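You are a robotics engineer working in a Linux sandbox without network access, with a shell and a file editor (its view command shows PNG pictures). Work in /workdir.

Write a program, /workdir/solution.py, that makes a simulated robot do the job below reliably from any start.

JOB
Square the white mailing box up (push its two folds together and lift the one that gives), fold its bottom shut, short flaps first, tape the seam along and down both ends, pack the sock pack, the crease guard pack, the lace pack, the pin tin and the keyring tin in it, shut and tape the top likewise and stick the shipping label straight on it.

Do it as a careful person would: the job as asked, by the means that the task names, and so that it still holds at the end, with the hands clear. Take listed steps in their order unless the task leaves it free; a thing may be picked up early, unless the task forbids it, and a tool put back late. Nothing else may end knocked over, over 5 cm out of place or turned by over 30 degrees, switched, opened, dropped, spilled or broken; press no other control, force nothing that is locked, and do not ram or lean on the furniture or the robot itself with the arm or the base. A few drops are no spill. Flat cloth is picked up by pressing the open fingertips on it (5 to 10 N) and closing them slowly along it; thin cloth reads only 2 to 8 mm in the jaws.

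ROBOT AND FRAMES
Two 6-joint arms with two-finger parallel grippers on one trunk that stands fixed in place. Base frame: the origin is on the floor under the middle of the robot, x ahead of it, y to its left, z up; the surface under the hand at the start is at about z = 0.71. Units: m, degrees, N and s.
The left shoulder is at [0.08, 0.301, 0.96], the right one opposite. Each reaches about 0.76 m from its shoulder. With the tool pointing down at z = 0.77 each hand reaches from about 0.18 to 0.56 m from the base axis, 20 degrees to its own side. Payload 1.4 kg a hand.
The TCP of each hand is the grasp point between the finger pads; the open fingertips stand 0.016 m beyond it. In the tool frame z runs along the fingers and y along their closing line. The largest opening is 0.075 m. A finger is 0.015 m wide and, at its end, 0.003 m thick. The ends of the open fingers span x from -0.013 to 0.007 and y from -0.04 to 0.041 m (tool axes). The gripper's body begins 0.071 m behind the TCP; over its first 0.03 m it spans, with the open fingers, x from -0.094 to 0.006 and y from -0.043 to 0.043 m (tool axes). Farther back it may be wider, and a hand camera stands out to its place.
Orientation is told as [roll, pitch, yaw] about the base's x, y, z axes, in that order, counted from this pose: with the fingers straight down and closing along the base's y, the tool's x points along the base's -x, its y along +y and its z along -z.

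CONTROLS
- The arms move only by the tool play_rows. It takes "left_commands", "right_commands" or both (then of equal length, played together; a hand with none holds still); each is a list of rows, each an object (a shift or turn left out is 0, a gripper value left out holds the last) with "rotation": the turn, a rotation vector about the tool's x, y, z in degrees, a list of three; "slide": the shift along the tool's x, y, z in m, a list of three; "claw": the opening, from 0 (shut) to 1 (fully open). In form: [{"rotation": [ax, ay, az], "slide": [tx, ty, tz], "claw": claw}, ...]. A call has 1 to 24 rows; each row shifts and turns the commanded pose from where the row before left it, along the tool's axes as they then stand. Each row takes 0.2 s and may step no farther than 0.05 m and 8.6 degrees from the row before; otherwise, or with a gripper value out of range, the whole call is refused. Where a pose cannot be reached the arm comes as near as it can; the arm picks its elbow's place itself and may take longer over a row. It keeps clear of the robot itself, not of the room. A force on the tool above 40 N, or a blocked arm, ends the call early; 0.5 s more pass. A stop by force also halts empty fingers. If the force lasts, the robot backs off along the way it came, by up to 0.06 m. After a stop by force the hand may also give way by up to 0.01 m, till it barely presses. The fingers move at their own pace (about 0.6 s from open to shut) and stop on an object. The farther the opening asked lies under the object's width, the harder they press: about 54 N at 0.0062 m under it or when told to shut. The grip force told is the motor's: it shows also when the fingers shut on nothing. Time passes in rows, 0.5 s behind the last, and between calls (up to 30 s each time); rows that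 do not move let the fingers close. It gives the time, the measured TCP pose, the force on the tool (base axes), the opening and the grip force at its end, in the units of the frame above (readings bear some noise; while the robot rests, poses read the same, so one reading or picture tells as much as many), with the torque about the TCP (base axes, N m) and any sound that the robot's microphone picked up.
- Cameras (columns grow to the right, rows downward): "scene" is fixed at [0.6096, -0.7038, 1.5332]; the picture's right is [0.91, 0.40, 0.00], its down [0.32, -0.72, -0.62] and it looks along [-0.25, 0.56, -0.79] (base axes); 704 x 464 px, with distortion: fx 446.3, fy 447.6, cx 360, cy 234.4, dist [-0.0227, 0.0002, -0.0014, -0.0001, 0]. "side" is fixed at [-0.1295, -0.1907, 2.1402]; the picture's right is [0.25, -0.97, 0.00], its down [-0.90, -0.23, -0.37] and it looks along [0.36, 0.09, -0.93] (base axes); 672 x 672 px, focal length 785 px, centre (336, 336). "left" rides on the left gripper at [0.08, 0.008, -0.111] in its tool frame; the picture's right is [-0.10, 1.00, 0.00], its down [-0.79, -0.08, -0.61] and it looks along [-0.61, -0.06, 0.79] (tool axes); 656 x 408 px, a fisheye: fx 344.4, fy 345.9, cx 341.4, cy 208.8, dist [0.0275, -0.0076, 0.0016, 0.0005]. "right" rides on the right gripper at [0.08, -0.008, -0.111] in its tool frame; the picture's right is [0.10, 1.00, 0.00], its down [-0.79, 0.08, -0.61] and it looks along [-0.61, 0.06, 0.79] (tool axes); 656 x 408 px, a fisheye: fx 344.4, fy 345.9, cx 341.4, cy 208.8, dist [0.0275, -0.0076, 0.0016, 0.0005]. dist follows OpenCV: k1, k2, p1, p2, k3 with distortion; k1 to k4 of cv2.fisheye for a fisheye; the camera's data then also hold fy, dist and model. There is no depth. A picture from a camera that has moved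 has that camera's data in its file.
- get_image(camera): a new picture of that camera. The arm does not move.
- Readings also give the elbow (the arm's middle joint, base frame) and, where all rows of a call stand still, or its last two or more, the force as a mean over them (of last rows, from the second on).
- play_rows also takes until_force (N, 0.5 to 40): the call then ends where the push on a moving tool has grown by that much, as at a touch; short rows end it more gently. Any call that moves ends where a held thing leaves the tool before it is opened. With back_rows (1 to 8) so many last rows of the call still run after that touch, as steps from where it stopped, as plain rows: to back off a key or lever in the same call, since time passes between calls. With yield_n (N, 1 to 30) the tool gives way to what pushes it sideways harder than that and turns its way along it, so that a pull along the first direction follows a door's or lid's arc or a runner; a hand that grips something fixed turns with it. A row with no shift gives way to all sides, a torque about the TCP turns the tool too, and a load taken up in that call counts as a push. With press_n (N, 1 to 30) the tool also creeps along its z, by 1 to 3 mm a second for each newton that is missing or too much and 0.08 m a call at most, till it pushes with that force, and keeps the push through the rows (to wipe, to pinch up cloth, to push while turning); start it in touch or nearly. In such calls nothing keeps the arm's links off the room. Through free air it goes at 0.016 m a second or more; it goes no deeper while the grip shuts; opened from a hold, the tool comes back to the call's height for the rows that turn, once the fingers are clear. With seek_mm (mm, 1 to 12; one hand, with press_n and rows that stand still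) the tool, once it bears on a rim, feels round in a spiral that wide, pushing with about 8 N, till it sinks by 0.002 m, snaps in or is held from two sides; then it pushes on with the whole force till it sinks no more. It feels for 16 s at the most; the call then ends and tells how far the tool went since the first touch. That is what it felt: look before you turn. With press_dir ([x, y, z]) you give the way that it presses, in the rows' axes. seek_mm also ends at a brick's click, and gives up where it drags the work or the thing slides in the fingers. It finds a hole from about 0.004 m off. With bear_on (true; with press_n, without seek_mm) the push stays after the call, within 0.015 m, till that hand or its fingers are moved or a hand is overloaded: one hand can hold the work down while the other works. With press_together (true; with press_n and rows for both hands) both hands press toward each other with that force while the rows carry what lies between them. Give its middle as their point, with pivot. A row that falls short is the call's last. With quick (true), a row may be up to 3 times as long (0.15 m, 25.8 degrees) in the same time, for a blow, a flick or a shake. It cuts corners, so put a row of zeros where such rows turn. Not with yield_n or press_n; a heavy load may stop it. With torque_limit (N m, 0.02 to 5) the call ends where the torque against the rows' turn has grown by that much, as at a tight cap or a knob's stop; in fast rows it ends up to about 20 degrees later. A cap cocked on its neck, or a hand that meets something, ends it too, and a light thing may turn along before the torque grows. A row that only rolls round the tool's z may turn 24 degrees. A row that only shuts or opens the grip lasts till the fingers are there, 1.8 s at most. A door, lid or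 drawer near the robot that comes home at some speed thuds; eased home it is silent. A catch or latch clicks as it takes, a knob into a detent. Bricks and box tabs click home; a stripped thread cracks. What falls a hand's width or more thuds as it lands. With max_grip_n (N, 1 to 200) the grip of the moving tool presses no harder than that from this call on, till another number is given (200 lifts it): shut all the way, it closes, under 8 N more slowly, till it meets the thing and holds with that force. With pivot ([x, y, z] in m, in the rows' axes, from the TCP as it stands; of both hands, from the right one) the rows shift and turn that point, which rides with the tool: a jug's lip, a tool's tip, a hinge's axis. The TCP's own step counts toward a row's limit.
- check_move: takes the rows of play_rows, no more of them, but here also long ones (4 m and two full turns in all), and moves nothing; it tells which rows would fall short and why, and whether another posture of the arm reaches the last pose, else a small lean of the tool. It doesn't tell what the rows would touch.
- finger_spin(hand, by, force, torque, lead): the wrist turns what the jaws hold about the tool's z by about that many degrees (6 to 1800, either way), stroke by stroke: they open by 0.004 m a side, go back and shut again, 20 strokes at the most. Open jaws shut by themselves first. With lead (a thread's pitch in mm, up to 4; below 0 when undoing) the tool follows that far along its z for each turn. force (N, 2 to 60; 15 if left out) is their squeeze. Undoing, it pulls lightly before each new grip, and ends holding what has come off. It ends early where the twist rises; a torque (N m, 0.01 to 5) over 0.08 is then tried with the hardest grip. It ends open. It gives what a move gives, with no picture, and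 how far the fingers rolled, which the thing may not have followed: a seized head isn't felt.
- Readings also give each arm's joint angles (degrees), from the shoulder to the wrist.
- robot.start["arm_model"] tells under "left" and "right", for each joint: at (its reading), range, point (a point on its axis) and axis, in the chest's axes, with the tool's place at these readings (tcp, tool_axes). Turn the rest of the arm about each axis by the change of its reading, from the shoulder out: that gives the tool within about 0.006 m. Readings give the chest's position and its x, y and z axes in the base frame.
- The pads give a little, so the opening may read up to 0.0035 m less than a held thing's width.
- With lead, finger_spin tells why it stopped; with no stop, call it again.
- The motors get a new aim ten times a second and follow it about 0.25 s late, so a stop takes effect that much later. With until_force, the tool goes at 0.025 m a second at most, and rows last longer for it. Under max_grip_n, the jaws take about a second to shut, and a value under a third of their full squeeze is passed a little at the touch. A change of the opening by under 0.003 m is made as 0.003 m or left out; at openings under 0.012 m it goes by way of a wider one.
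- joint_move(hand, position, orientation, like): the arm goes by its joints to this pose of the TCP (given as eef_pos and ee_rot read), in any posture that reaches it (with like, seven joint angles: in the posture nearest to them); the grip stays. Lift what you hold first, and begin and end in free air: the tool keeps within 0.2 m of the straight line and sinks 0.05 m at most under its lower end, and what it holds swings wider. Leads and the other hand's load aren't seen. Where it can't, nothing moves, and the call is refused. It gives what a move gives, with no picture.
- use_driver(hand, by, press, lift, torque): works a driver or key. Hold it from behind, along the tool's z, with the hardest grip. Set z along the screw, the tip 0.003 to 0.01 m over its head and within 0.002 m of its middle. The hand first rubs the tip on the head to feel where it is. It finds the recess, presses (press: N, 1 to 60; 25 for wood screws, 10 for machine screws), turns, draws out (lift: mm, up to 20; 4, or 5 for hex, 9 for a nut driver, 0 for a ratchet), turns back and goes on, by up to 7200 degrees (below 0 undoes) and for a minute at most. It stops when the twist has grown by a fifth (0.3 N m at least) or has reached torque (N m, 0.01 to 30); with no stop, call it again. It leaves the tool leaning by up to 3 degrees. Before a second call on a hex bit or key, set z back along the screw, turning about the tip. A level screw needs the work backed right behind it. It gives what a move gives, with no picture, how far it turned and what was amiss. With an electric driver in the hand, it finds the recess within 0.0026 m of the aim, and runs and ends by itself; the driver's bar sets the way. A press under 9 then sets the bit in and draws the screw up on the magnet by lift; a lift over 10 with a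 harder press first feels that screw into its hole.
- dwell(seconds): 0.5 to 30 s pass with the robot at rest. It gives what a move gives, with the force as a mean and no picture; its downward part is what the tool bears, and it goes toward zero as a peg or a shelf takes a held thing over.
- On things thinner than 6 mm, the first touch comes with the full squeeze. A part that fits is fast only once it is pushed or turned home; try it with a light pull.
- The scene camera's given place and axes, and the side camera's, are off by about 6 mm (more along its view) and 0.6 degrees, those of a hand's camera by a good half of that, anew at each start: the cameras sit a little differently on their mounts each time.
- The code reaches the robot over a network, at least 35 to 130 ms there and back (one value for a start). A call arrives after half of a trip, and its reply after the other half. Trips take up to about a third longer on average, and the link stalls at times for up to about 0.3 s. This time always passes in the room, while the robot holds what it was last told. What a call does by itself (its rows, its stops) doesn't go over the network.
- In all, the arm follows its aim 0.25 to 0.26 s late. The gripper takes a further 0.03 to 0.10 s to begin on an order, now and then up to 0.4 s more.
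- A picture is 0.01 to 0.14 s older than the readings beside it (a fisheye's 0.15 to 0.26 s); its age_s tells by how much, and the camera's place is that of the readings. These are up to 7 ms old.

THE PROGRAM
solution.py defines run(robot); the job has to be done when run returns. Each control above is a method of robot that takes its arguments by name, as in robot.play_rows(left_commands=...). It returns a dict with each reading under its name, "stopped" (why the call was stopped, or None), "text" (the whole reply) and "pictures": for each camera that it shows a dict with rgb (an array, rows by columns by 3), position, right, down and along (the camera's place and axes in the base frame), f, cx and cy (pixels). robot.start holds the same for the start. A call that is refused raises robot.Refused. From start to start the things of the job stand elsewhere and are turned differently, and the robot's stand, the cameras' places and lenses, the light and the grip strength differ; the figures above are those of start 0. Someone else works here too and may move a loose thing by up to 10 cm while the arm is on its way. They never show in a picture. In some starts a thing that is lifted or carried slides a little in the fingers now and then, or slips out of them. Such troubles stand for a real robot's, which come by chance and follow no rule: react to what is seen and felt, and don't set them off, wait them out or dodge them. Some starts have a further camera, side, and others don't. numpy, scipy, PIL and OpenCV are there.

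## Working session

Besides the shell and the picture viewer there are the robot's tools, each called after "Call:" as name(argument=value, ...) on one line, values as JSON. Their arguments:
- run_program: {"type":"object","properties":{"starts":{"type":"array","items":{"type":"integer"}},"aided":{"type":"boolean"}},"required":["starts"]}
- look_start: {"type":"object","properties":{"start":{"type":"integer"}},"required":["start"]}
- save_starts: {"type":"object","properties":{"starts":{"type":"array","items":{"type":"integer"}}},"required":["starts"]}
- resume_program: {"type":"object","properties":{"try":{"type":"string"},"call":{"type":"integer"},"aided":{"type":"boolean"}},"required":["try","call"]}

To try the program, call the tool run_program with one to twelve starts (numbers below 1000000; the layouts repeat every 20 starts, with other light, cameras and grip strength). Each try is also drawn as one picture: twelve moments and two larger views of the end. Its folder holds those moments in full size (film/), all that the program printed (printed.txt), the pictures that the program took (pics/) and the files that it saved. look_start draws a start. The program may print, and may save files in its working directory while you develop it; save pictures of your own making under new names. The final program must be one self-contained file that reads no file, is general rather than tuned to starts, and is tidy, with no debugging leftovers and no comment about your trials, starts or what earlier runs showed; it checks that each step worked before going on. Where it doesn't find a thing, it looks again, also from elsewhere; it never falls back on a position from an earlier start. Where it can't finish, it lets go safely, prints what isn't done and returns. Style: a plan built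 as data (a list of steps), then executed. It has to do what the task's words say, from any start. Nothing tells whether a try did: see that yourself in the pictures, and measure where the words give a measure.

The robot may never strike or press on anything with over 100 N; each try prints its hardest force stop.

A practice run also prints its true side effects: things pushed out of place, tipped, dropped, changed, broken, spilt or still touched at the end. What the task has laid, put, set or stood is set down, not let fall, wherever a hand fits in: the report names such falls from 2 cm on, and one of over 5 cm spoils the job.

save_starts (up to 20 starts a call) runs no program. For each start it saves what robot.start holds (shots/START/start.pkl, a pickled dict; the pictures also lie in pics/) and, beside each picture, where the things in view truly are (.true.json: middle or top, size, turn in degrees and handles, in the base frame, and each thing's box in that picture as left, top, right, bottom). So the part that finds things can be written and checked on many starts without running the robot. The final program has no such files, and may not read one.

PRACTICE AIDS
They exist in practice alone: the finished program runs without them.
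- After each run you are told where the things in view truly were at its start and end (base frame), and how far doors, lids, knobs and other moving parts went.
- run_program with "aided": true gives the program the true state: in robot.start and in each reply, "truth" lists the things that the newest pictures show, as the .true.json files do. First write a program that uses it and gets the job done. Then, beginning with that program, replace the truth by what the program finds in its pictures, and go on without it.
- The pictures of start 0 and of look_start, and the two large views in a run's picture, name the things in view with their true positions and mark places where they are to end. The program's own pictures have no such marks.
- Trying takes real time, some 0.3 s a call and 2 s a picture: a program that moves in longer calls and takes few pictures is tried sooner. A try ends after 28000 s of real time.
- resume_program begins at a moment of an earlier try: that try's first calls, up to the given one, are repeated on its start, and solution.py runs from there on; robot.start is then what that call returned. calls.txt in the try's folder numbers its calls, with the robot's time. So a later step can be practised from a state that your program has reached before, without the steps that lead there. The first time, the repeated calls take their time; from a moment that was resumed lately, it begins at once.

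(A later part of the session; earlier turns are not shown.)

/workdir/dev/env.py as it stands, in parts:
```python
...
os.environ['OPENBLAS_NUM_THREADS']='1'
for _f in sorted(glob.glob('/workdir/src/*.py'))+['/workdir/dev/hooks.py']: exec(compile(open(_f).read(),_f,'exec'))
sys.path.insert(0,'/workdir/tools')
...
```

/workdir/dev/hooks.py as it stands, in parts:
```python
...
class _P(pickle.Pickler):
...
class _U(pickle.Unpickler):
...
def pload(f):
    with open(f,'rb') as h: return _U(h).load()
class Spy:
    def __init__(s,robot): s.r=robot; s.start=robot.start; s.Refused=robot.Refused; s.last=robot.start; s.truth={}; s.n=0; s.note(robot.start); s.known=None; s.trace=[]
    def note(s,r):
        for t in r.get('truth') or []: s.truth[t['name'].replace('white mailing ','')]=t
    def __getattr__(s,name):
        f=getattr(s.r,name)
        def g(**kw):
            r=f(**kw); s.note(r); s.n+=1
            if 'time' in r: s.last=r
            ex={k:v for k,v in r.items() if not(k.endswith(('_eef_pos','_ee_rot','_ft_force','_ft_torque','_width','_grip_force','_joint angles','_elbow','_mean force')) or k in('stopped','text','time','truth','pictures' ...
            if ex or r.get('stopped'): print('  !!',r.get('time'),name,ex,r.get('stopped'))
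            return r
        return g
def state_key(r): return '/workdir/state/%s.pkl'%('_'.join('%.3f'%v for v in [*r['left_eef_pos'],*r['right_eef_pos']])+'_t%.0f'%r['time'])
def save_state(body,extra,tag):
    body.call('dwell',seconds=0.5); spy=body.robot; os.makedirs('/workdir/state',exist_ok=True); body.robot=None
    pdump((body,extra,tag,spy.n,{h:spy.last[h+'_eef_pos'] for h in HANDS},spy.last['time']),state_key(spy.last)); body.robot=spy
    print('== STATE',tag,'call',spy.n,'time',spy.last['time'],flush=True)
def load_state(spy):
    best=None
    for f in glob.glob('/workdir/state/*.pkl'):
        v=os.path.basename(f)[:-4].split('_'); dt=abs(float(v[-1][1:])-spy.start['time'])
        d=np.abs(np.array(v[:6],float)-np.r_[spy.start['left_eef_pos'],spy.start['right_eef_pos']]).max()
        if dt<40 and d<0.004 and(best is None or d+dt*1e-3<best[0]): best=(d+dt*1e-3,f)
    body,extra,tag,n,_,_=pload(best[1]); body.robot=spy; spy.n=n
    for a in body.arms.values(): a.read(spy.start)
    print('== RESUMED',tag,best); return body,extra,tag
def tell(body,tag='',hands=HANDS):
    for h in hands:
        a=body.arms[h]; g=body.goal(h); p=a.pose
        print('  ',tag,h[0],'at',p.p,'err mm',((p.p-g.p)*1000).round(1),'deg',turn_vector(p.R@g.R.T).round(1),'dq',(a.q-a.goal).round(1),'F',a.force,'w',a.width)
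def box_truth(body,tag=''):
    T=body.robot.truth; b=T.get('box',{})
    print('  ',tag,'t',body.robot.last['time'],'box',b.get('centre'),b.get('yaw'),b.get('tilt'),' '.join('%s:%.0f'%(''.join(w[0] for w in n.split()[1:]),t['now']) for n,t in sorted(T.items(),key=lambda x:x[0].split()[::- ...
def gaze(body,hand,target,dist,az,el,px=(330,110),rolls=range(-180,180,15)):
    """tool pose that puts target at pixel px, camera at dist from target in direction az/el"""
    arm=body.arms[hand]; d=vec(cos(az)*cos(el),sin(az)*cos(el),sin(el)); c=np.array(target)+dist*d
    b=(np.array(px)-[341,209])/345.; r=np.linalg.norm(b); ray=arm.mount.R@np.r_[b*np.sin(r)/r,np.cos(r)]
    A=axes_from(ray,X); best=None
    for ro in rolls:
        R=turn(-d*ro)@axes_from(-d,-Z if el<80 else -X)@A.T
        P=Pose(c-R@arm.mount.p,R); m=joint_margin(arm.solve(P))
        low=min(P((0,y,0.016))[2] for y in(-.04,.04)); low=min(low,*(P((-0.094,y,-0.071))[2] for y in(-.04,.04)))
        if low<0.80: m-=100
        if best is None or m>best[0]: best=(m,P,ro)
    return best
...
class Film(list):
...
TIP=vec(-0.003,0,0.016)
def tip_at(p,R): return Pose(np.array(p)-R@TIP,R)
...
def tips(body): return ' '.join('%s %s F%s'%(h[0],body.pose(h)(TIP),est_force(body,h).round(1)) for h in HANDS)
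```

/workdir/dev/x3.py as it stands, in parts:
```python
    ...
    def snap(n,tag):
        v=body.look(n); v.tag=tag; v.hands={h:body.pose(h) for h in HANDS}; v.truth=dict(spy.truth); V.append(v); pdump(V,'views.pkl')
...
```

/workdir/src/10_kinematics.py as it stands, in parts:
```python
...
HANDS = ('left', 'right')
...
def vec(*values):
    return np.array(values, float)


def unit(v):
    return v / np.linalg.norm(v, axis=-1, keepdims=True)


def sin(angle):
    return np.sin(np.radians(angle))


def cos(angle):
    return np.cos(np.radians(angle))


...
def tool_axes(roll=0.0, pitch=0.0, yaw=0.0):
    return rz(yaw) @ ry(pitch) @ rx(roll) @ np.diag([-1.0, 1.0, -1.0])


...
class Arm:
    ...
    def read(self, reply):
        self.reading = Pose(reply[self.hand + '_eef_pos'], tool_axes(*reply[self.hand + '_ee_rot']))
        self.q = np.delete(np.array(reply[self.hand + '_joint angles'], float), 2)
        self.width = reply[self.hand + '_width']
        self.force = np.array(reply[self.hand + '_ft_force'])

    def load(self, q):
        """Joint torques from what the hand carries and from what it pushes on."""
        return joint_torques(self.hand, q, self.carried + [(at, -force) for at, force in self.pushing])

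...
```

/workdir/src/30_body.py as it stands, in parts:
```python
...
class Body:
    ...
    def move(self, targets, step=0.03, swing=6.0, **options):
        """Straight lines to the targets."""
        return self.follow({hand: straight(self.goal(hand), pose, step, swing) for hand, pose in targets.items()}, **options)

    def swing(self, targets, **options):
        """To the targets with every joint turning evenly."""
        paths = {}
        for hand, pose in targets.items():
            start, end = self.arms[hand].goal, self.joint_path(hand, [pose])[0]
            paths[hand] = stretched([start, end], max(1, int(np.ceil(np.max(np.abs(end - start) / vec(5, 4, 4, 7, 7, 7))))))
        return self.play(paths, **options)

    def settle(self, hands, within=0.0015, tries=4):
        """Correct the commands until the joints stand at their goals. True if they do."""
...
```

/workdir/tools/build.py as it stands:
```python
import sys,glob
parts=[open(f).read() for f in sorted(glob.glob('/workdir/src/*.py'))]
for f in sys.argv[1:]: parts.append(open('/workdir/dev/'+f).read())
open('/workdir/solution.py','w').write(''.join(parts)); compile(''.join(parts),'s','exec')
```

Call:
resume_program(try="005_start0", call=41, aided=true)

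```text
start 0: the program ran to its end; ended at 102 s after 30 calls; force stops 0; side effects: prize carton right is still touched; prize carton left is still touched; picture: runs/008_start0/film.png
truly, at the start (base frame, m): white mailing box middle [0.335, 0.035, 0.712], turned -90.0 degrees; sock pack middle [0.445, 0.37, 0.735], turned -90.0 degrees; white mailing box inside top [0.29, 0.035, 0.798], turned -90.0 degrees; crease guard pack middle [0.35, 0.375, 0.733], turned -90.0 degrees; lace pack middle [0.26, 0.38, 0.729], turned -90.0 degrees; pin tin middle [0.405, 0.25, 0.729], turned -90.0 degrees; keyring tin middle [0.29, 0.255, 0.727], turned -90.0 degrees; shipping label middle [0.37, -0.512, 0.791], turned -90.0 degrees; prize board middle [0.35, 0.325, 0.713], turned -90.0 degrees; white mailing box back bottom flap middle [0.241, -0.135, 0.722], turned to 0.0 degrees (shut 90.0, open 0.0); white mailing box front bottom flap middle [0.241, 0.035, 0.712], turned to 0.0 degrees (shut 90.0, open 0.0); white mailing box left bottom flap middle [0.245, 0.07, 0.719], turned to 0.0 degrees (shut 90.0, open 0.0); white mailing box back wall middle [0.335, -0.135, 0.722], turned to 178.0 degrees (shut 90.0, open 0.0); white mailing box left wall middle [0.335, 0.07, 0.719], turned to 2.0 degrees (shut 90.0, open 0.0); white mailing box right bottom flap middle [0.245, -0.17, 0.715], turned to -0.0 degrees (shut 90.0, open 0.0); white mailing box right wall middle [0.335, -0.17, 0.715], turned to 2.0 degrees (shut 90.0, open 0.0)
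truly, at the end (base frame, m): white mailing box middle [0.338, 0.04, 0.713], turned -89.0 degrees; sock pack middle [0.445, 0.37, 0.735], turned -90.0 degrees; white mailing box inside top [0.293, 0.038, 0.8], turned -89.0 degrees; crease guard pack middle [0.35, 0.375, 0.733], turned -90.0 degrees; lace pack middle [0.26, 0.38, 0.729], turned -90.0 degrees; pin tin middle [0.405, 0.25, 0.729], turned -90.0 degrees; keyring tin middle [0.29, 0.255, 0.727], turned -90.0 degrees; shipping label middle [0.37, -0.512, 0.791], turned -90.0 degrees; white mailing box left wall middle [0.336, 0.158, 0.801], turned to 88.0 degrees (shut 90.0, open 0.0); white mailing box right wall middle [0.34, -0.086, 0.799], turned to 88.0 degrees (shut 90.0, open 0.0); white mailing box left bottom flap middle [0.246, 0.156, 0.801], turned to 0.0 degrees (shut 90.0, open 0.0); white mailing box left top flap middle [0.426, 0.159, 0.801], turned to 0.0 degrees (shut 90.0, open 0.0); white mailing box right bottom flap middle [0.25, -0.087, 0.798], turned to -0.0 degrees (shut 90.0, open 0.0); white mailing box back wall middle [0.338, 0.032, 0.887], turned to 92.0 degrees (shut 90.0, open 0.0); white mailing box right top flap middle [0.43, -0.084, 0.798], turned to -0.0 degrees (shut 90.0, open 0.0); white mailing box back bottom flap middle [0.244, 0.03, 0.887], turned to 0.0 degrees (shut 90.0, open 0.0)
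truly, parts that move: white mailing box back bottom flap turns from 90 (shut) to 0 (open) degrees: 0 at the start, 0 to 0 on the way, 0 at the end; white mailing box front bottom flap turns from 90 (shut) to 0 (open) degrees: 0 at the start, 0 to 0 on the way, 0 at the end; white mailing box left bottom flap turns from 90 (shut) to 0 (open) degrees: 0 at the start, 0 to 0 on the way, 0 at the end; white mailing box back wall turns from 90 (shut) to 0 (open) degrees: 178 at the start, 92 to 178 on the way, 92 at the end; white mailing box left wall turns from 90 (shut) to 0 (open) degrees: 2 at the start, 2 to 88 on the way, 88 at the end; white mailing box right bottom flap turns from 90 (shut) to 0 (open) degrees: -0 at the start, -0 to -0 on the way, -0 at the end; white mailing box right wall turns from 90 (shut) to 0 (open) degrees: 2 at the start, 2 to 88 on the way, 88 at the end; white mailing box left top flap turns from 90 (shut) to 0 (open) degrees: 0 at the start, 0 to 0 on the way, 0 at the end
== RESUMED surveyed (np.float64(0.0005000000000000129), '/workdir/state/0.269_0.450_0.991_0.270_-0.451_0.992_t64.pkl')
[ 0.    -0.616 -0.788] [ 0.     0.375 -0.927]
l [0.326 0.166 0.712] F[ 0.3 -1.6 -0.2] r [ 0.326 -0.262  0.718] F[  0.3  -0.5 -11.2]
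l [0.327 0.159 0.712] F[ 0.3 -2.3 -1.1] r [ 0.327 -0.26   0.717] F[ -0.1   3.3 -16.7]
== STATE at folds call 57 time 79.3
   th 0 F 2 l [0.328 0.157 0.712] F[ 0.3 -2.4 -1.1] r [ 0.327 -0.259  0.717] F[  0.    5.1 -15.6] t 80.4 box [0.335, 0.035, 0.712] -90.0 0 bbf:0 lbf:0 rbf:-0 ltf:0 rtf:-0 bw:178 lw:2 rw:2
   th 0 F 4 l [0.327 0.156 0.711] F[ 0.1 -3.9 -0.3] r [ 0.327 -0.258  0.717] F[  0.2   6.9 -14.3] t 81.6 box [0.335, 0.035, 0.712] -90.0 0 bbf:0 lbf:0 rbf:-0 ltf:0 rtf:-0 bw:178 lw:2 rw:2
   th 3 F 4 l [0.327 0.156 0.712] F[ 0.2 -3.9 -0.6] r [ 0.327 -0.258  0.717] F[-0.7  4.6 -7.2] t 83.0 box [0.335, 0.035, 0.712] -90.0 0 bbf:0 lbf:0 rbf:-0 ltf:0 rtf:-0 bw:178 lw:2 rw:2
   th 6 F 4 l [0.328 0.156 0.712] F[ 0.2 -3.9 -0.4] r [ 0.326 -0.258  0.718] F[-0.8  3.1 -2.3] t 84.4 box [0.335, 0.035, 0.712] -90.0 0 bbf:0 lbf:0 rbf:-0 ltf:0 rtf:-0 bw:178 lw:2 rw:2
   th 10 F 4 l [0.328 0.156 0.712] F[ 0.2 -3.9 -0.4] r [ 0.325 -0.258  0.726] F[-0.7  2.9 -0.3] t 85.9 box [0.335, 0.035, 0.714] -90.0 1 bbf:0 lbf:0 rbf:-0 ltf:0 rtf:-0 bw:178 lw:2 rw:2
   th 15 F 4 l [0.328 0.156 0.712] F[ 0.2 -3.9 -0.4] r [ 0.324 -0.257  0.739] F[-0.6  4.  -1.1] t 87.8 box [0.334, 0.035, 0.718] -90.0 3 bbf:0 lbf:0 rbf:-0 ltf:0 rtf:-0 bw:178 lw:2 rw:2
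   th 25 F 3 l [0.328 0.156 0.712] F[ 0.1 -2.8 -0.6] r [ 0.329 -0.253  0.768] F[-0.2  4.   0.1] t 90.0 box [0.336, 0.036, 0.726] -90.0 7 bbf:0 lbf:0 rbf:-0 ltf:0 rtf:-0 bw:178 lw:2 rw:2
   th 40 F 2 l [0.328 0.158 0.712] F[-0.  -3.1 -2.1] r [ 0.332 -0.244  0.803] F[-0.5  6.9 -0.6] t 92.7 box [0.336, 0.039, 0.736] -89.0 12 bbf:0 fbf:0 lbf:0 rbf:-0 ltf:0 rtf:-0 bw:178 lw:2 rw:2
   th 60 F 1 l [0.328 0.161 0.71 ] F[-0.  -3.5 -3.1] r [ 0.335 -0.194  0.84 ] F[-0.1  3.5  2.8] t 96.2 box [0.338, 0.04, 0.712] -89.0 0 bbf:0 fbf:0 lbf:0 rbf:-0 ltf:0 rtf:-0 bw:132 lw:48 rw:48
   th 80 F 0 l [0.328 0.161 0.711] F[-0.1 -2.5 -3.4] r [ 0.333 -0.137  0.873] F[ 0.3  5.3 -7. ] t 99.5 box [0.338, 0.04, 0.713] -89.0 0 bbf:0 fbf:0 lbf:0 rbf:-0 ltf:0 rtf:-0 bw:109 lw:71 rw:71
   th 90 F 0 l [0.328 0.161 0.711] F[-0.1 -2.5 -3.4] r [ 0.333 -0.09   0.882] F[ 1.6  3.8 -9.8] t 101.9 box [0.338, 0.04, 0.713] -89.0 1 bbf:0 fbf:0 lbf:0 rbf:-0 ltf:0 rtf:-0 bw:92 lw:88 rw:88
```

```bash
cd /workdir && G=0.8 tools/v 2 1.0 1 3 5 6
```

```text
7
```

View /workdir/view/a.png

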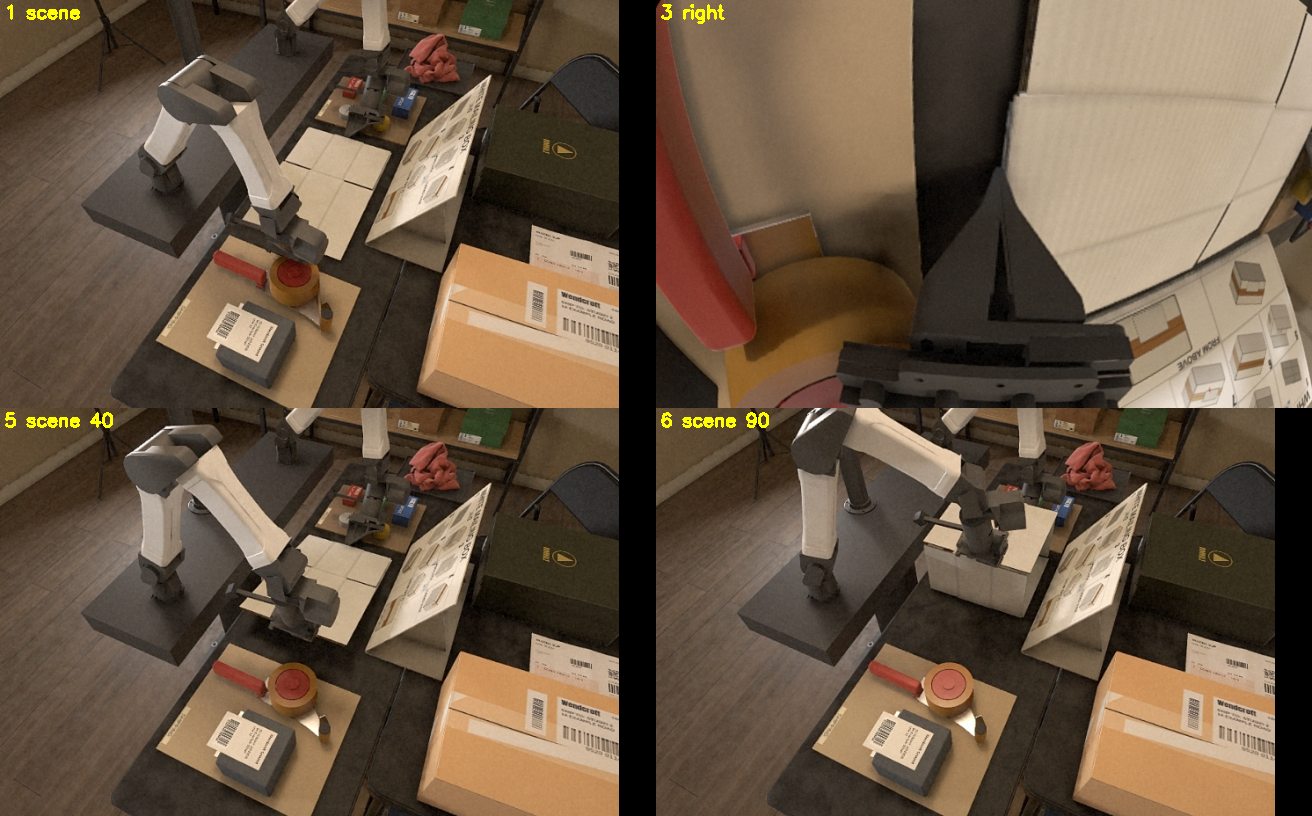

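```bash
cd /workdir && sed -n '39,80p' runs/008_start0/calls.txt | tr '\n' ';'; head -3 runs/008_start0/calls.txt
```

```text
39 61.6 s play_rows;40 62.8 s play_rows;41 63.9 s dwell;42 63.9 s get_image;43 66.3 s play_rows;44 67.5 s play_rows;45 68.4 s play_rows;46 69.6 s play_rows;47 70.8 s play_rows;48 71.8 s play_rows;49 72.9 s play_rows;50 74.1 s play_rows;51 75.2 s play_rows;52 76.4 s play_rows;53 78.0 s play_rows;54 78.0 s get_image;55 78.1 s get_image;56 78.2 s get_image;57 79.3 s dwell;58 80.4 s play_rows;59 81.6 s play_rows;60 83.0 s play_rows;61 84.4 s play_rows;62 85.9 s play_rows;63 86.0 s get_image;64 87.8 s play_rows;65 90.0 s play_rows;66 92.7 s play_rows;67 92.8 s get_image;68 96.2 s play_rows;69 99.5 s play_rows;70 101.9 s play_rows;71 102.0 s get_image;1 3.8 s play_rows
2 8.2 s play_rows
3 8.2 s get_image
```

```bash
cd /workdir && python3 - <<'EOF'
s=open('dev/hooks.py').read()
a=s.index('class Spy:'); b=s.index('def tell(')
new='''class Spy:
    def __init__(s,robot):
        s.r=robot; s.start=robot.start; s.Refused=robot.Refused; s.last=robot.start; s.truth={}; s.n=0; s.note(robot.start); s.body=None; s.extra={}
        s.log='/workdir/state/%d_%d.log'%(time.time(),os.getpid())
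    def __reduce__(s): return (dict,())
    def note(s,r):
        for t in r.get('truth') or []: s.truth[t['name'].replace('white mailing ','')]=t
    def __getattr__(s,name):
        f=getattr(s.r,name)
        def g(**kw):
            r=f(**kw); s.note(r); s.n+=1
            if 'time' in r:
                s.last=r
                if s.body is not None: s.dump()
            ex={k:v for k,v in r.items() if not(k.endswith(('_eef_pos','_ee_rot','_ft_force','_ft_torque','_width','_grip_force','_joint angles','_elbow','_mean force')) or k in('stopped','text','time','truth','pictures','chest position','chest axes','taken') or 'allow a turn' in k)}
            if ex or r.get('stopped'): print('  !!',s.n,r.get('time'),name,ex,r.get('stopped'))
            return r
        return g
    def dump(s):
        import io
        b=io.BytesIO(); _P(b).dump((s.body,s.extra)); r=s.last
        with open(s.log,'ab') as h: pickle.dump((np.r_[r['left_eef_pos'],r['right_eef_pos']],r['time'],s.n,b.getvalue()),h)
def mark(body,tag): print('== MARK',tag,'call',body.robot.n,'time',body.robot.last['time'],flush=True)
def load_state(spy):
    import io
    best=None; here=np.r_[spy.start['left_eef_pos'],spy.start['right_eef_pos']]
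    for f in sorted(glob.glob('/workdir/state/*.log'))[::-1][:60]:
        with open(f,'rb') as h:
            while True:
                try: p,t,n,b=pickle.load(h)
                except Exception: break
                d=np.abs(p-here).max()+abs(t-spy.start['time'])*1e-3
                if best is None or d<=best[0]-(0 if best[3]==f else 1e-9): best=(d,n,b,f)
        if best and best[0]<3e-4: break
    if best is None or best[0]>0.003: body,extra,n=pload(glob.glob('/workdir/state/*_t64.pkl')[0])[0],{},41; assert abs(spy.start['time']-64)<1,best and best[0]
    else: body,extra=_U(io.BytesIO(best[2])).load(); n=best[1]
    body.robot=spy; spy.n=n; spy.body=body; spy.extra=extra
    for a in body.arms.values(): a.read(spy.start)
    print('== RESUMED',n); return body,extra
'''
open('dev/hooks.py','w').write(s[:a]+new+s[b:])
EOF
cat > dev/x4.py <<'EOF'
def run(robot):
    spy=Spy(robot); body,extra=load_state(spy); snap=Film(body); L,R=body.arms['left'],body.arms['right']
    RL,RR=tool_axes(-38,0,0),tool_axes(14,0,0); x=0.325
    snap('scene')
    body.swing({'left':tip_at((x,0.168,0.82),RL),'right':tip_at((x,-0.272,0.82),RR)},claw=0)
    body.move({'left':tip_at((x,0.168,0.735),RL),'right':tip_at((x,-0.270,0.735),RR)}); body.settle(HANDS)
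    body.move({'left':tip_at((x,0.166,0.712),RL),'right':tip_at((x,-0.268,0.712),RR)},step=0.008,rest=2); print(tips(body))
    body.move({'left':tip_at((x,0.158,0.712),RL),'right':tip_at((x,-0.260,0.712),RR)},step=0.004,rest=2); print(tips(body))
    def go(th,F):
        p=vec(x,-0.085-0.175*cos(th),0.712+0.170*sin(th)); d=unit(vec(x,0.158,0.712)-p)
        L.pushing=[(TIP,-F*Y-2*Z)]; R.pushing=[(TIP,F*d)]
        body.move({'left':tip_at((x,0.158,0.712),RL),'right':tip_at(p,tool_axes(14+th/4,0,0))},step=0.006,rest=2); box_truth(body,'th %d F %.0f %s'%(th,F,tips(body)))
    for th,F in ((0,3),(0,6),(0,8),(4,8),(8,7),(12,6),(18,5),(25,4),(40,3),(60,2),(80,1),(90,0)): go(th,F)
    snap('scene')
    def free(th):
        go(th,0); go(th-15,0); go(th-30,0)
    go(75,0); go(60,0); go(45,0); go(90,0); free(100); free(110); 
    snap('scene'); mark(body,'squared')
EOF
python3 tools/build.py hooks.py x4.py
```

```text
(no output)
```

Call:
resume_program(try="005_start0", call=41, aided=true)

```text
start 0: the program ran to its end; ended at 126 s after 32 calls; force stops 0; side effects: prize carton right is still touched; prize carton left is still touched; picture: runs/009_start0/film.png
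truly, at the start (base frame, m): white mailing box middle [0.335, 0.035, 0.712], turned -90.0 degrees; sock pack middle [0.445, 0.37, 0.735], turned -90.0 degrees; white mailing box inside top [0.29, 0.035, 0.798], turned -90.0 degrees; crease guard pack middle [0.35, 0.375, 0.733], turned -90.0 degrees; lace pack middle [0.26, 0.38, 0.729], turned -90.0 degrees; pin tin middle [0.405, 0.25, 0.729], turned -90.0 degrees; keyring tin middle [0.29, 0.255, 0.727], turned -90.0 degrees; shipping label middle [0.37, -0.512, 0.791], turned -90.0 degrees; prize board middle [0.35, 0.325, 0.713], turned -90.0 degrees; white mailing box back bottom flap middle [0.241, -0.135, 0.722], turned to 0.0 degrees (shut 90.0, open 0.0); white mailing box front bottom flap middle [0.241, 0.035, 0.712], turned to 0.0 degrees (shut 90.0, open 0.0); white mailing box left bottom flap middle [0.245, 0.07, 0.719], turned to 0.0 degrees (shut 90.0, open 0.0); white mailing box back wall middle [0.335, -0.135, 0.722], turned to 178.0 degrees (shut 90.0, open 0.0); white mailing box left wall middle [0.335, 0.07, 0.719], turned to 2.0 degrees (shut 90.0, open 0.0); white mailing box right bottom flap middle [0.245, -0.17, 0.715], turned to -0.0 degrees (shut 90.0, open 0.0); white mailing box right wall middle [0.335, -0.17, 0.715], turned to 2.0 degrees (shut 90.0, open 0.0)
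truly, at the end (base frame, m): white mailing box middle [0.341, 0.052, 0.766], turned -87.0 degrees; sock pack middle [0.445, 0.37, 0.735], turned -90.0 degrees; white mailing box inside top [0.295, 0.088, 0.843], turned -87.0 degrees; crease guard pack middle [0.35, 0.375, 0.733], turned -90.0 degrees; lace pack middle [0.26, 0.38, 0.729], turned -90.0 degrees; pin tin middle [0.405, 0.25, 0.729], turned -90.0 degrees; keyring tin middle [0.29, 0.255, 0.727], turned -90.0 degrees; shipping label middle [0.37, -0.512, 0.791], turned -90.0 degrees; white mailing box right wall middle [0.349, -0.092, 0.897], turned to 38.0 degrees (shut 90.0, open 0.0); white mailing box right bottom flap middle [0.259, -0.097, 0.897], turned to -0.0 degrees (shut 90.0, open 0.0); white mailing box left wall middle [0.337, 0.125, 0.791], turned to 38.0 degrees (shut 90.0, open 0.0); white mailing box back wall middle [0.345, -0.019, 0.923], turned to 142.0 degrees (shut 90.0, open 0.0); white mailing box left bottom flap middle [0.247, 0.12, 0.791], turned to 0.0 degrees (shut 90.0, open 0.0); white mailing box right top flap middle [0.439, -0.088, 0.897], turned to -0.0 degrees (shut 90.0, open 0.0); white mailing box back bottom flap middle [0.251, -0.024, 0.923], turned to 0.0 degrees (shut 90.0, open 0.0); white mailing box left top flap middle [0.427, 0.13, 0.791], turned to 0.0 degrees (shut 90.0, open 0.0)
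truly, parts that move: white mailing box back bottom flap turns from 90 (shut) to 0 (open) degrees: 0 at the start, 0 to 0 on the way, 0 at the end; white mailing box front bottom flap turns from 90 (shut) to 0 (open) degrees: 0 at the start, 0 to 0 on the way, -0 at the end; white mailing box left bottom flap turns from 90 (shut) to 0 (open) degrees: 0 at the start, 0 to 0 on the way, 0 at the end; white mailing box back wall turns from 90 (shut) to 0 (open) degrees: 178 at the start, 105.5 to 178 on the way, 142 at the end; white mailing box left wall turns from 90 (shut) to 0 (open) degrees: 2 at the start, 2 to 74.5 on the way, 38 at the end; white mailing box right bottom flap turns from 90 (shut) to 0 (open) degrees: -0 at the start, -0 to -0 on the way, -0 at the end; white mailing box right wall turns from 90 (shut) to 0 (open) degrees: 2 at the start, 2 to 74.5 on the way, 38 at the end; white mailing box left top flap turns from 90 (shut) to 0 (open) degrees: 0 at the start, 0 to 0 on the way, 0 at the end
 F[-0.6 17.9 -8.3] t 90.4 box [0.337, 0.048, 0.752] -89.0 20 bbf:0 fbf:0 lbf:0 rbf:-0 ltf:0 rtf:-0 bw:178 lw:2 rw:2
   th 80 F 1 l [0.326 0.161 0.71 ] F[-0.3 -3.9 -5.8] r [ 0.328 -0.12   0.88 ] F[ 0.3  3.7 -0.5] t 93.4 box [0.337, 0.042, 0.737] -89.0 12 bbf:0 fbf:0 lbf:0 rbf:-0 ltf:0 rtf:-0 bw:120 lw:60 rw:60
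   th 90 F 0 l [0.326 0.161 0.71 ] F[-0.3 -2.9 -5.7] r [ 0.327 -0.093  0.881] F[ 0.2  4.7 -1.5] t 95.4 box [0.337, 0.047, 0.756] -89.0 21 bbf:0 fbf:0 lbf:0 rbf:-0 ltf:0 rtf:-0 bw:127 lw:53 rw:53
   th 75 F 0 l [0.326 0.161 0.71 ] F[-0.3 -2.9 -5.7] r [ 0.327 -0.13   0.877] F[-0.3 -0.9  0.2] t 98.0 box [0.338, 0.048, 0.758] -89.0 23 bbf:0 fbf:0 lbf:0 rbf:-0 ltf:0 rtf:-0 bw:142 lw:38 rw:38
   th 60 F 0 l [0.326 0.161 0.71 ] F[-0.3 -2.9 -5.7] r [ 0.325 -0.173  0.859] F[-0.3 -0.7 -0.3] t 100.6 box [0.336, 0.043, 0.74] -90.0 14 bbf:0 fbf:0 lbf:0 rbf:-0 ltf:0 rtf:-0 bw:142 lw:38 rw:38
   th 45 F 0 l [0.326 0.161 0.71 ] F[-0.3 -2.9 -5.7] r [ 0.327 -0.209  0.832] F[ 0.2 -0.3 -1.1] t 103.2 box [0.336, 0.041, 0.72] -90.0 4 bbf:0 fbf:0 lbf:0 rbf:-0 ltf:0 rtf:-0 bw:142 lw:38 rw:38
   th 90 F 0 l [0.326 0.161 0.71 ] F[-0.3 -2.9 -5.8] r [ 0.327 -0.091  0.881] F[0.4 3.4 0.4] t 108.6 box [0.337, 0.042, 0.739] -89.0 12 bbf:0 fbf:0 lbf:0 rbf:-0 ltf:0 rtf:-0 bw:108 lw:72 rw:72
   th 100 F 0 l [0.326 0.161 0.71 ] F[-0.3 -2.9 -5.8] r [ 0.328 -0.06   0.881] F[ 0.3  4.1 -1. ] t 110.5 box [0.337, 0.047, 0.759] -89.0 22 bbf:0 fbf:-0 lbf:0 rbf:-0 ltf:0 rtf:-0 bw:106 lw:74 rw:74
   th 85 F 0 l [0.326 0.161 0.71 ] F[-0.3 -2.9 -5.8] r [ 0.325 -0.1    0.881] F[ 0.3 -0.7  0.4] t 113.1 box [0.338, 0.048, 0.759] -89.0 24 bbf:0 fbf:-0 lbf:0 rbf:-0 ltf:0 rtf:-0 bw:131 lw:49 rw:49
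   th 70 F 0 l [0.326 0.161 0.71 ] F[-0.3 -2.9 -5.8] r [ 0.327 -0.145  0.873] F[-0.3 -0.7 -0.3] t 115.7 box [0.337, 0.042, 0.74] -89.0 14 bbf:0 fbf:-0 lbf:0 rbf:-0 ltf:0 rtf:-0 bw:132 lw:48 rw:48
   th 110 F 0 l [0.326 0.161 0.71 ] F[-0.3 -2.9 -5.8] r [ 0.328 -0.03   0.873] F[ 0.2  4.3 -1.5] t 120.7 box [0.338, 0.066, 0.79] -89.0 40 bbf:0 fbf:-0 lbf:0 rbf:-0 ltf:0 rtf:-0 bw:141 lw:39 rw:39
   th 95 F 0 l [0.325 0.161 0.71 ] F[-0.3 -2.9 -5.7] r [ 0.326 -0.069  0.881] F[ 0.3 -1.2  0.7] t 123.3 box [0.339, 0.058, 0.777] -88.0 33 bbf:0 fbf:-0 lbf:0 rbf:-0 ltf:0 rtf:-0 bw:142 lw:38 rw:38
   th 80 F 0 l [0.325 0.161 0.71 ] F[-0.3 -2.9 -5.7] r [ 0.329 -0.114  0.881] F[-0.2 -1.   0.2] t 125.8 box [0.341, 0.052, 0.766] -87.0 27 bbf:0 fbf:-0 lbf:0 rbf:-0 ltf:0 rtf:-0 bw:142 lw:38 rw:38
== MARK squared call 73 time 125.8
```

```bash
cd /workdir && W=150 tools/p | head -16; G=0.8 tools/v 2 1.0 1 2
```

```text
# /workdir/runs/009_start0
== RESUMED 41
l [0.324 0.168 0.712] F[ 0.3 -3.1 -2.2] r [ 0.325 -0.267  0.716] F[ 0.1  1.9 -5.8]
l [0.327 0.159 0.712] F[-0.1 -2.4 -2.1] r [ 0.327 -0.26   0.714] F[-0.3  2.  -5.3]
   th 0 F 3 l [0.326 0.157 0.712] F[ 0.2 -3.8 -2.1] r [ 0.327 -0.256  0.714] F[-0.2  3.6 -3. ] t 75.1 box [0.335, 0.036, 0.712] -90.0 0 bbf:0 lbf:0 rb
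   th 0 F 6 l [0.326 0.158 0.712] F[ 0.2 -6.9 -2. ] r [ 0.326 -0.256  0.713] F[-0.1  6.4 -2. ] t 76.2 box [0.335, 0.036, 0.712] -90.0 0 bbf:0 lbf:0 rb
   th 0 F 8 l [0.326 0.158 0.711] F[ 0.2 -8.5 -1.5] r [ 0.327 -0.257  0.714] F[-0.1  8.6 -2.1] t 77.4 box [0.335, 0.036, 0.712] -90.0 0 bbf:0 lbf:0 rb
   th 4 F 8 l [0.326 0.158 0.711] F[ 0.2 -8.5 -1.5] r [ 0.323 -0.256  0.724] F[0.6 5.7 6.6] t 78.8 box [0.334, 0.036, 0.715] -90.0 1 bbf:0 lbf:0 rbf:-
   th 8 F 7 l [0.325 0.158 0.711] F[ 0.1 -7.8 -2.2] r [ 0.322 -0.255  0.735] F[1.  4.3 7.7] t 80.2 box [0.334, 0.036, 0.718] -90.0 3 bbf:0 lbf:0 rbf:-
   th 12 F 6 l [0.326 0.158 0.712] F[ 0.  -6.7 -2.5] r [ 0.325 -0.254  0.747] F[1.  3.7 6.9] t 81.5 box [0.335, 0.036, 0.722] -90.0 5 bbf:0 lbf:0 rbf:
   th 18 F 5 l [0.326 0.157 0.711] F[ 0.  -5.5 -2.6] r [ 0.326 -0.252  0.764] F[0.8 3.2 6.8] t 83.1 box [0.335, 0.037, 0.726] -90.0 7 bbf:0 lbf:0 rbf:
   th 25 F 4 l [0.326 0.157 0.711] F[-0.  -4.4 -2.9] r [ 0.326 -0.249  0.782] F[0.1 5.  3.3] t 84.9 box [0.335, 0.038, 0.732] -90.0 10 bbf:0 lbf:0 rbf
   th 40 F 3 l [0.326 0.158 0.711] F[-0.1 -3.7 -3.6] r [ 0.329 -0.24   0.817] F[-0.1  9.  -0.4] t 87.5 box [0.336, 0.04, 0.742] -90.0 15 bbf:0 fbf:0 l
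   th 60 F 2 l [0.326 0.162 0.71 ] F[-0.2 -5.1 -5.7] r [ 0.332 -0.223  0.851] F[-0.6 17.9 -8.3] t 90.4 box [0.337, 0.048, 0.752] -89.0 20 bbf:0 fbf:0 
   th 80 F 1 l [0.326 0.161 0.71 ] F[-0.3 -3.9 -5.8] r [ 0.328 -0.12   0.88 ] F[ 0.3  3.7 -0.5] t 93.4 box [0.337, 0.042, 0.737] -89.0 12 bbf:0 fbf:0 
   th 90 F 0 l [0.326 0.161 0.71 ] F[-0.3 -2.9 -5.7] r [ 0.327 -0.093  0.881] F[ 0.2  4.7 -1.5] t 95.4 box [0.337, 0.047, 0.756] -89.0 21 bbf:0 fbf:0 
3
```

View /workdir/view/a.png

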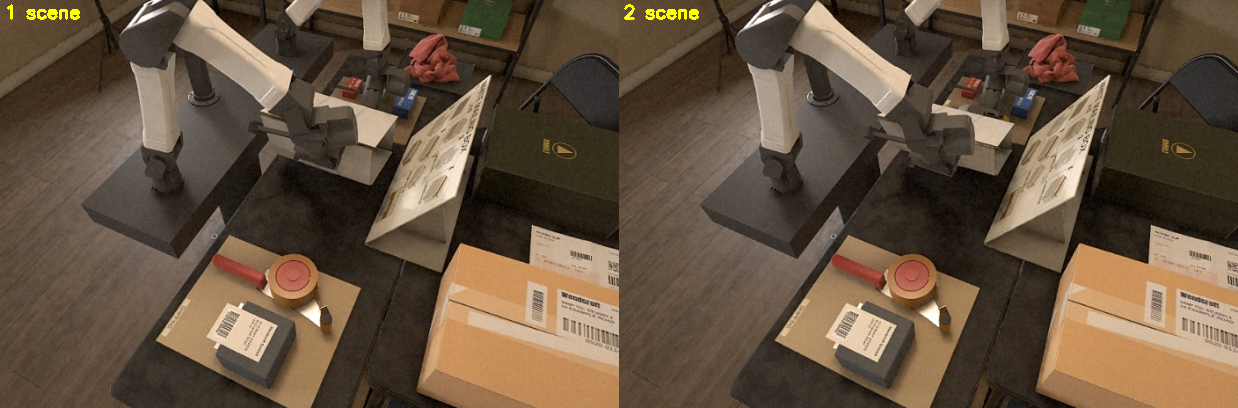

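```bash
cd /workdir
cat > dev/x4.py <<'EOF'
def run(robot):
    spy=Spy(robot); body,extra=load_state(spy); snap=Film(body); L,R=body.arms['left'],body.arms['right']
    RL,RR=tool_axes(-28,0,0),tool_axes(0,0,0); x=0.325
    snap('scene')
    body.swing({'left':tip_at((x,0.168,0.82),RL),'right':tip_at((x,-0.272,0.82),RR)},claw=0)
    body.move({'left':tip_at((x,0.168,0.735),RL),'right':tip_at((x,-0.270,0.735),RR)}); body.settle(HANDS)
    body.move({'left':tip_at((x,0.166,0.712),RL),'right':tip_at((x,-0.268,0.712),RR)},step=0.008,rest=2); print(tips(body))
    body.move({'left':tip_at((x,0.158,0.712),RL),'right':tip_at((x,-0.260,0.712),RR)},step=0.004,rest=2); print(tips(body))
    mark(body,'at folds')
    def go(th,F,down=0):
        yl=np.interp(th,(0,20,80),(0.158,0.158,0.11)); l=vec(x,yl,0.712)
        p=l+vec(0,-0.249-0.17*cos(th),0.170*sin(th)); d=unit(l-p)
        L.pushing=[(TIP,-F*d[1]*Y-1*Z)]; R.pushing=[(TIP,F*d-down*Z)]
        body.move({'left':tip_at(l,tool_axes(-np.interp(th,(20,90),(28,55)),0,0)),'right':tip_at(p,tool_axes(-np.interp(th,(30,110),(0,15)),0,0))},step=0.006,swing=2,rest=2); box_truth(body,'th %d F %.0f %s'%(th,F,tips(body)))
    for th,F in ((0,5),(0,10),(4,10),(4,13),(4,16),(8,14),(15,12),(25,10),(40,7),(60,5),(80,4),(90,3),(105,3),(115,3)): go(th,F)
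    snap('scene'); go(100,0); go(85,0)
    snap('scene'); mark(body,'squared')
EOF
python3 tools/build.py hooks.py x4.py; sed -i 's/^def box_truth.*/def box_truth(body,tag=""):/' dev/hooks.py; python3 - <<'EOF'
s=open('/workdir/dev/hooks.py').read()
a=s.index('def box_truth'); b=s.index('def gaze')
s=s[:a]+'''def box_truth(body,tag=''):
    T=body.robot.truth; b=T.get('box',{}); g=lambda n:'%.0f'%T[n]['now'] if n in T else '?'
    print(' ',tag,'| box',b.get('centre'),b.get('yaw'),b.get('tilt'),'sq',g('right wall'),*[e[0].upper()+':'+','.join(g(f'{w} {e} flap') for w in('left','right','front','back')) for e in('bottom','top')])
'''+s[b:]
open('/workdir/dev/hooks.py','w').write(s)
EOF
python3 tools/build.py hooks.py x4.py
```

```text
(no output)
```

Call:
resume_program(try="005_start0", call=41, aided=true)

```text
start 0: the program ran to its end; ended at 110 s after 30 calls; force stops 1, the hardest at 45 N; side effects: prize carton left is still touched; prize carton right is still touched; prize pins is still touched; picture: runs/010_start0/film.png
truly, at the start (base frame, m): white mailing box middle [0.335, 0.035, 0.712], turned -90.0 degrees; sock pack middle [0.445, 0.37, 0.735], turned -90.0 degrees; white mailing box inside top [0.29, 0.035, 0.798], turned -90.0 degrees; crease guard pack middle [0.35, 0.375, 0.733], turned -90.0 degrees; lace pack middle [0.26, 0.38, 0.729], turned -90.0 degrees; pin tin middle [0.405, 0.25, 0.729], turned -90.0 degrees; keyring tin middle [0.29, 0.255, 0.727], turned -90.0 degrees; shipping label middle [0.37, -0.512, 0.791], turned -90.0 degrees; prize board middle [0.35, 0.325, 0.713], turned -90.0 degrees; white mailing box back bottom flap middle [0.241, -0.135, 0.722], turned to 0.0 degrees (shut 90.0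, open 0.0); white mailing box front bottom flap middle [0.241, 0.035, 0.712], turned to 0.0 degrees (shut 90.0, open 0.0); white mailing box left bottom flap middle [0.245, 0.07, 0.719], turned to 0.0 degrees (shut 90.0, open 0.0); white mailing box back wall middle [0.335, -0.135, 0.722], turned to 178.0 degrees (shut 90.0, open 0.0); white mailing box left wall middle [0.335, 0.07, 0.719], turned to 2.0 degrees (shut 90.0, open 0.0); white mailing box right bottom flap middle [0.245, -0.17, 0.715], turned to -0.0 degrees (shut 90.0, open 0.0); white mailing box right wall middle [0.335, -0.17, 0.715], turned to 2.0 degrees (shut 90.0, open 0.0)
truly, at the end (base frame, m): white mailing box middle [0.338, -0.016, 0.715], turned -92.0 degrees; sock pack middle [0.445, 0.37, 0.735], turned -90.0 degrees; white mailing box inside top [0.294, -0.017, 0.801], turned -92.0 degrees; crease guard pack middle [0.35, 0.375, 0.733], turned -90.0 degrees; lace pack middle [0.26, 0.38, 0.729], turned -90.0 degrees; pin tin middle [0.423, 0.205, 0.731], turned -94.0 degrees; keyring tin middle [0.29, 0.255, 0.727], turned -90.0 degrees; shipping label middle [0.37, -0.512, 0.791], turned -90.0 degrees; white mailing box left wall middle [0.343, 0.1, 0.805], turned to 87.5 degrees (shut 90.0, open 0.0); white mailing box right wall middle [0.334, -0.144, 0.798], turned to 87.5 degrees (shut 90.0, open 0.0); white mailing box left bottom flap middle [0.253, 0.103, 0.805], turned to 0.0 degrees (shut 90.0, open 0.0); white mailing box right bottom flap middle [0.244, -0.14, 0.798], turned to -0.0 degrees (shut 90.0, open 0.0); white mailing box back wall middle [0.338, -0.028, 0.888], turned to 92.5 degrees (shut 90.0, open 0.0); white mailing box left top flap middle [0.433, 0.096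, 0.805], turned to 0.0 degrees (shut 90.0, open 0.0); white mailing box right top flap middle [0.424, -0.147, 0.798], turned to -0.0 degrees (shut 90.0, open 0.0); white mailing box back bottom flap middle [0.244, -0.024, 0.888], turned to 0.0 degrees (shut 90.0, open 0.0)
truly, parts that move: white mailing box back bottom flap turns from 90 (shut) to 0 (open) degrees: 0 at the start, 0 to 0 on the way, 0 at the end; white mailing box front bottom flap turns from 90 (shut) to 0 (open) degrees: 0 at the start, 0 to 0 on the way, 0 at the end; white mailing box left bottom flap turns from 90 (shut) to 0 (open) degrees: 0 at the start, 0 to 0 on the way, 0 at the end; white mailing box back wall turns from 90 (shut) to 0 (open) degrees: 178 at the start, 58.3 to 178 on the way, 92.5 at the end; white mailing box left wall turns from 90 (shut) to 0 (open) degrees: 2 at the start, 2 to 121.7 on the way, 87.5 at the end; white mailing box right bottom flap turns from 90 (shut) to 0 (open) degrees: -0 at the start, -0 to -0 on the way, -0 at the end; white mailing box right wall turns from 90 (shut) to 0 (open) degrees: 2 at the start, 2 to 121.7 on the way, 87.5 at the end; white mailing box left top flap turns from 90 (shut) to 0 (open) degrees: 0 at the start, 0 to 0 on the way, 0 at the end
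? B:?,?,?,? T:?,?,?,?
  th 25 F 10 l [0.325 0.158 0.711] F[  0.8 -10.2   1.6] r [ 0.329 -0.251  0.784] F[ 0.2 10.4  2.8] | box [0.336, 0.037, 0.733] -90.0 10 sq ? B:?,?,?,? T:?,?,?,?
  th 40 F 7 l [0.325 0.155 0.711] F[  1.1 -12.3  -3.2] r [ 0.328 -0.242  0.822] F[0.2 8.1 3.4] | box [0.336, 0.039, 0.744] -90.0 16 sq ? B:?,?,?,? T:?,?,?,?
  th 60 F 5 l [0.326 0.154 0.71 ] F[  2.2 -19.5  -9.1] r [ 0.323 -0.227  0.863] F[0.7 9.4 4.3] | box [0.334, 0.043, 0.756] -90.0 22 sq ? B:?,?,?,? T:?,?,?,?
  !! 60 92.5 play_rows {'stops so far': '1, the hardest at 45 N', 'stopped in row 9 (left hand)': 'the force on the tool passed its limit at 45 N (the readings are from after the stop); the commanded pose is now the measured one'} stopped in row 9 (left hand): the force on the tool passed its limit at 45 N (the readings are from after the stop); the commanded pose is now the measured one
  !! 61 93.6 dwell {'stops so far': '1, the hardest at 45 N'} None
  !! 62 94.3 joint_move {'stops so far': '1, the hardest at 45 N'} None
  !! 63 95.4 dwell {'stops so far': '1, the hardest at 45 N'} None
  !! 64 96.2 joint_move {'stops so far': '1, the hardest at 45 N'} None
  th 80 F 4 l [0.328 0.154 0.71 ] F[-0.1 -0.1 -0.1] r [ 0.322 -0.222  0.889] F[ 0.   0.1 -0.1] | box [0.332, 0.038, 0.754] -90.0 21 sq ? B:?,?,?,? T:?,?,?,?
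  !! 65 100.0 play_rows {'stops so far': '1, the hardest at 45 N'} None
  th 90 F 3 l [0.339 0.107 0.717] F[-1.  -1.1  0.6] r [ 0.325 -0.135  0.88 ] F[-0.2  2.4 -1.1] | box [0.338, -0.017, 0.716] -92.0 2 sq ? B:?,?,?,? T:?,?,?,?
  !! 66 102.5 play_rows {'stops so far': '1, the hardest at 45 N'} None
  th 105 F 3 l [0.339 0.107 0.717] F[-1.2 -0.8  0.4] r [ 0.327 -0.089  0.873] F[-0.3  1.1 -0.7] | box [0.339, -0.018, 0.717] -92.0 2 sq ? B:?,?,?,? T:?,?,?,?
  !! 67 104.6 play_rows {'stops so far': '1, the hardest at 45 N'} None
  th 115 F 3 l [0.338 0.106 0.717] F[-1.2 -0.3  0.7] r [ 0.327 -0.062  0.862] F[-0.4  1.1 -0.6] | box [0.338, -0.018, 0.717] -92.0 2 sq ? B:?,?,?,? T:?,?,?,?
  !! 69 107.3 play_rows {'stops so far': '1, the hardest at 45 N'} None
  th 100 F 0 l [0.34  0.107 0.717] F[-1.3  0.7 -0.7] r [ 0.324 -0.111  0.877] F[0.7 0.4 1.2] | box [0.338, -0.018, 0.716] -92.0 2 sq ? B:?,?,?,? T:?,?,?,?
  !! 70 109.8 play_rows {'stops so far': '1, the hardest at 45 N'} None
  th 85 F 0 l [0.339 0.108 0.716] F[-2.   0.7 -1.4] r [ 0.323 -0.154  0.88 ] F[0.5 0.2 0.6] | box [0.338, -0.016, 0.715] -92.0 1 sq ? B:?,?,?,? T:?,?,?,?
== MARK squared call 71 time 109.8
```

```bash
cd /workdir && W=150 tools/p | head -13; G=0.8 tools/v 2 1.0 1 2
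```

```text
# /workdir/runs/010_start0
== RESUMED 41
l [0.326 0.168 0.712] F[-0.2 -2.8 -3.2] r [ 0.327 -0.268  0.713] F[-0.6  0.3 -5.1]
l [0.325 0.159 0.712] F[-0.2 -1.9 -2.5] r [ 0.326 -0.26   0.712] F[-0.3  0.3 -2.4]
== MARK at folds call 49 time 74.1
  th 0 F 5 l [0.325 0.157 0.712] F[-0.1 -5.8 -1.5] r [ 0.326 -0.258  0.712] F[-0.1  5.3 -0.9] | box [0.335, 0.036, 0.712] -90.0 0 sq ? B:?,?,?,? T:?,?
  th 0 F 10 l [0.325 0.158 0.711] F[  0.  -10.7  -0.7] r [ 0.326 -0.259  0.712] F[-0.  10.6 -0.6] | box [0.335, 0.036, 0.712] -90.0 0 sq ? B:?,?,?,? T
  th 4 F 10 l [0.325 0.158 0.711] F[  0.  -10.7  -0.7] r [ 0.325 -0.259  0.722] F[ 0.4 10.3  7.5] | box [0.335, 0.036, 0.715] -90.0 2 sq ? B:?,?,?,? T
  th 4 F 13 l [0.325 0.158 0.711] F[ -0.  -13.7  -0.6] r [ 0.325 -0.26   0.724] F[ 0.4 13.5  6.5] | box [0.335, 0.036, 0.715] -90.0 2 sq ? B:?,?,?,? T
  th 4 F 16 l [0.325 0.159 0.711] F[  0.1 -16.5   0. ] r [ 0.325 -0.26   0.724] F[ 0.4 16.5  6.4] | box [0.335, 0.036, 0.715] -90.0 2 sq ? B:?,?,?,? T
  th 8 F 14 l [0.325 0.158 0.711] F[  0.  -14.2  -0.6] r [ 0.327 -0.259  0.735] F[ 0.5 14.3  6.3] | box [0.335, 0.036, 0.719] -90.0 3 sq ? B:?,?,?,? T
  th 15 F 12 l [0.325 0.158 0.711] F[ -0.1 -12.3  -1.9] r [ 0.327 -0.256  0.757] F[ 0.2 12.4  3.9] | box [0.336, 0.036, 0.725] -90.0 6 sq ? B:?,?,?,? 
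  th 25 F 10 l [0.325 0.158 0.711] F[  0.8 -10.2   1.6] r [ 0.329 -0.251  0.784] F[ 0.2 10.4  2.8] | box [0.336, 0.037, 0.733] -90.0 10 sq ? B:?,?,?,?
3
```

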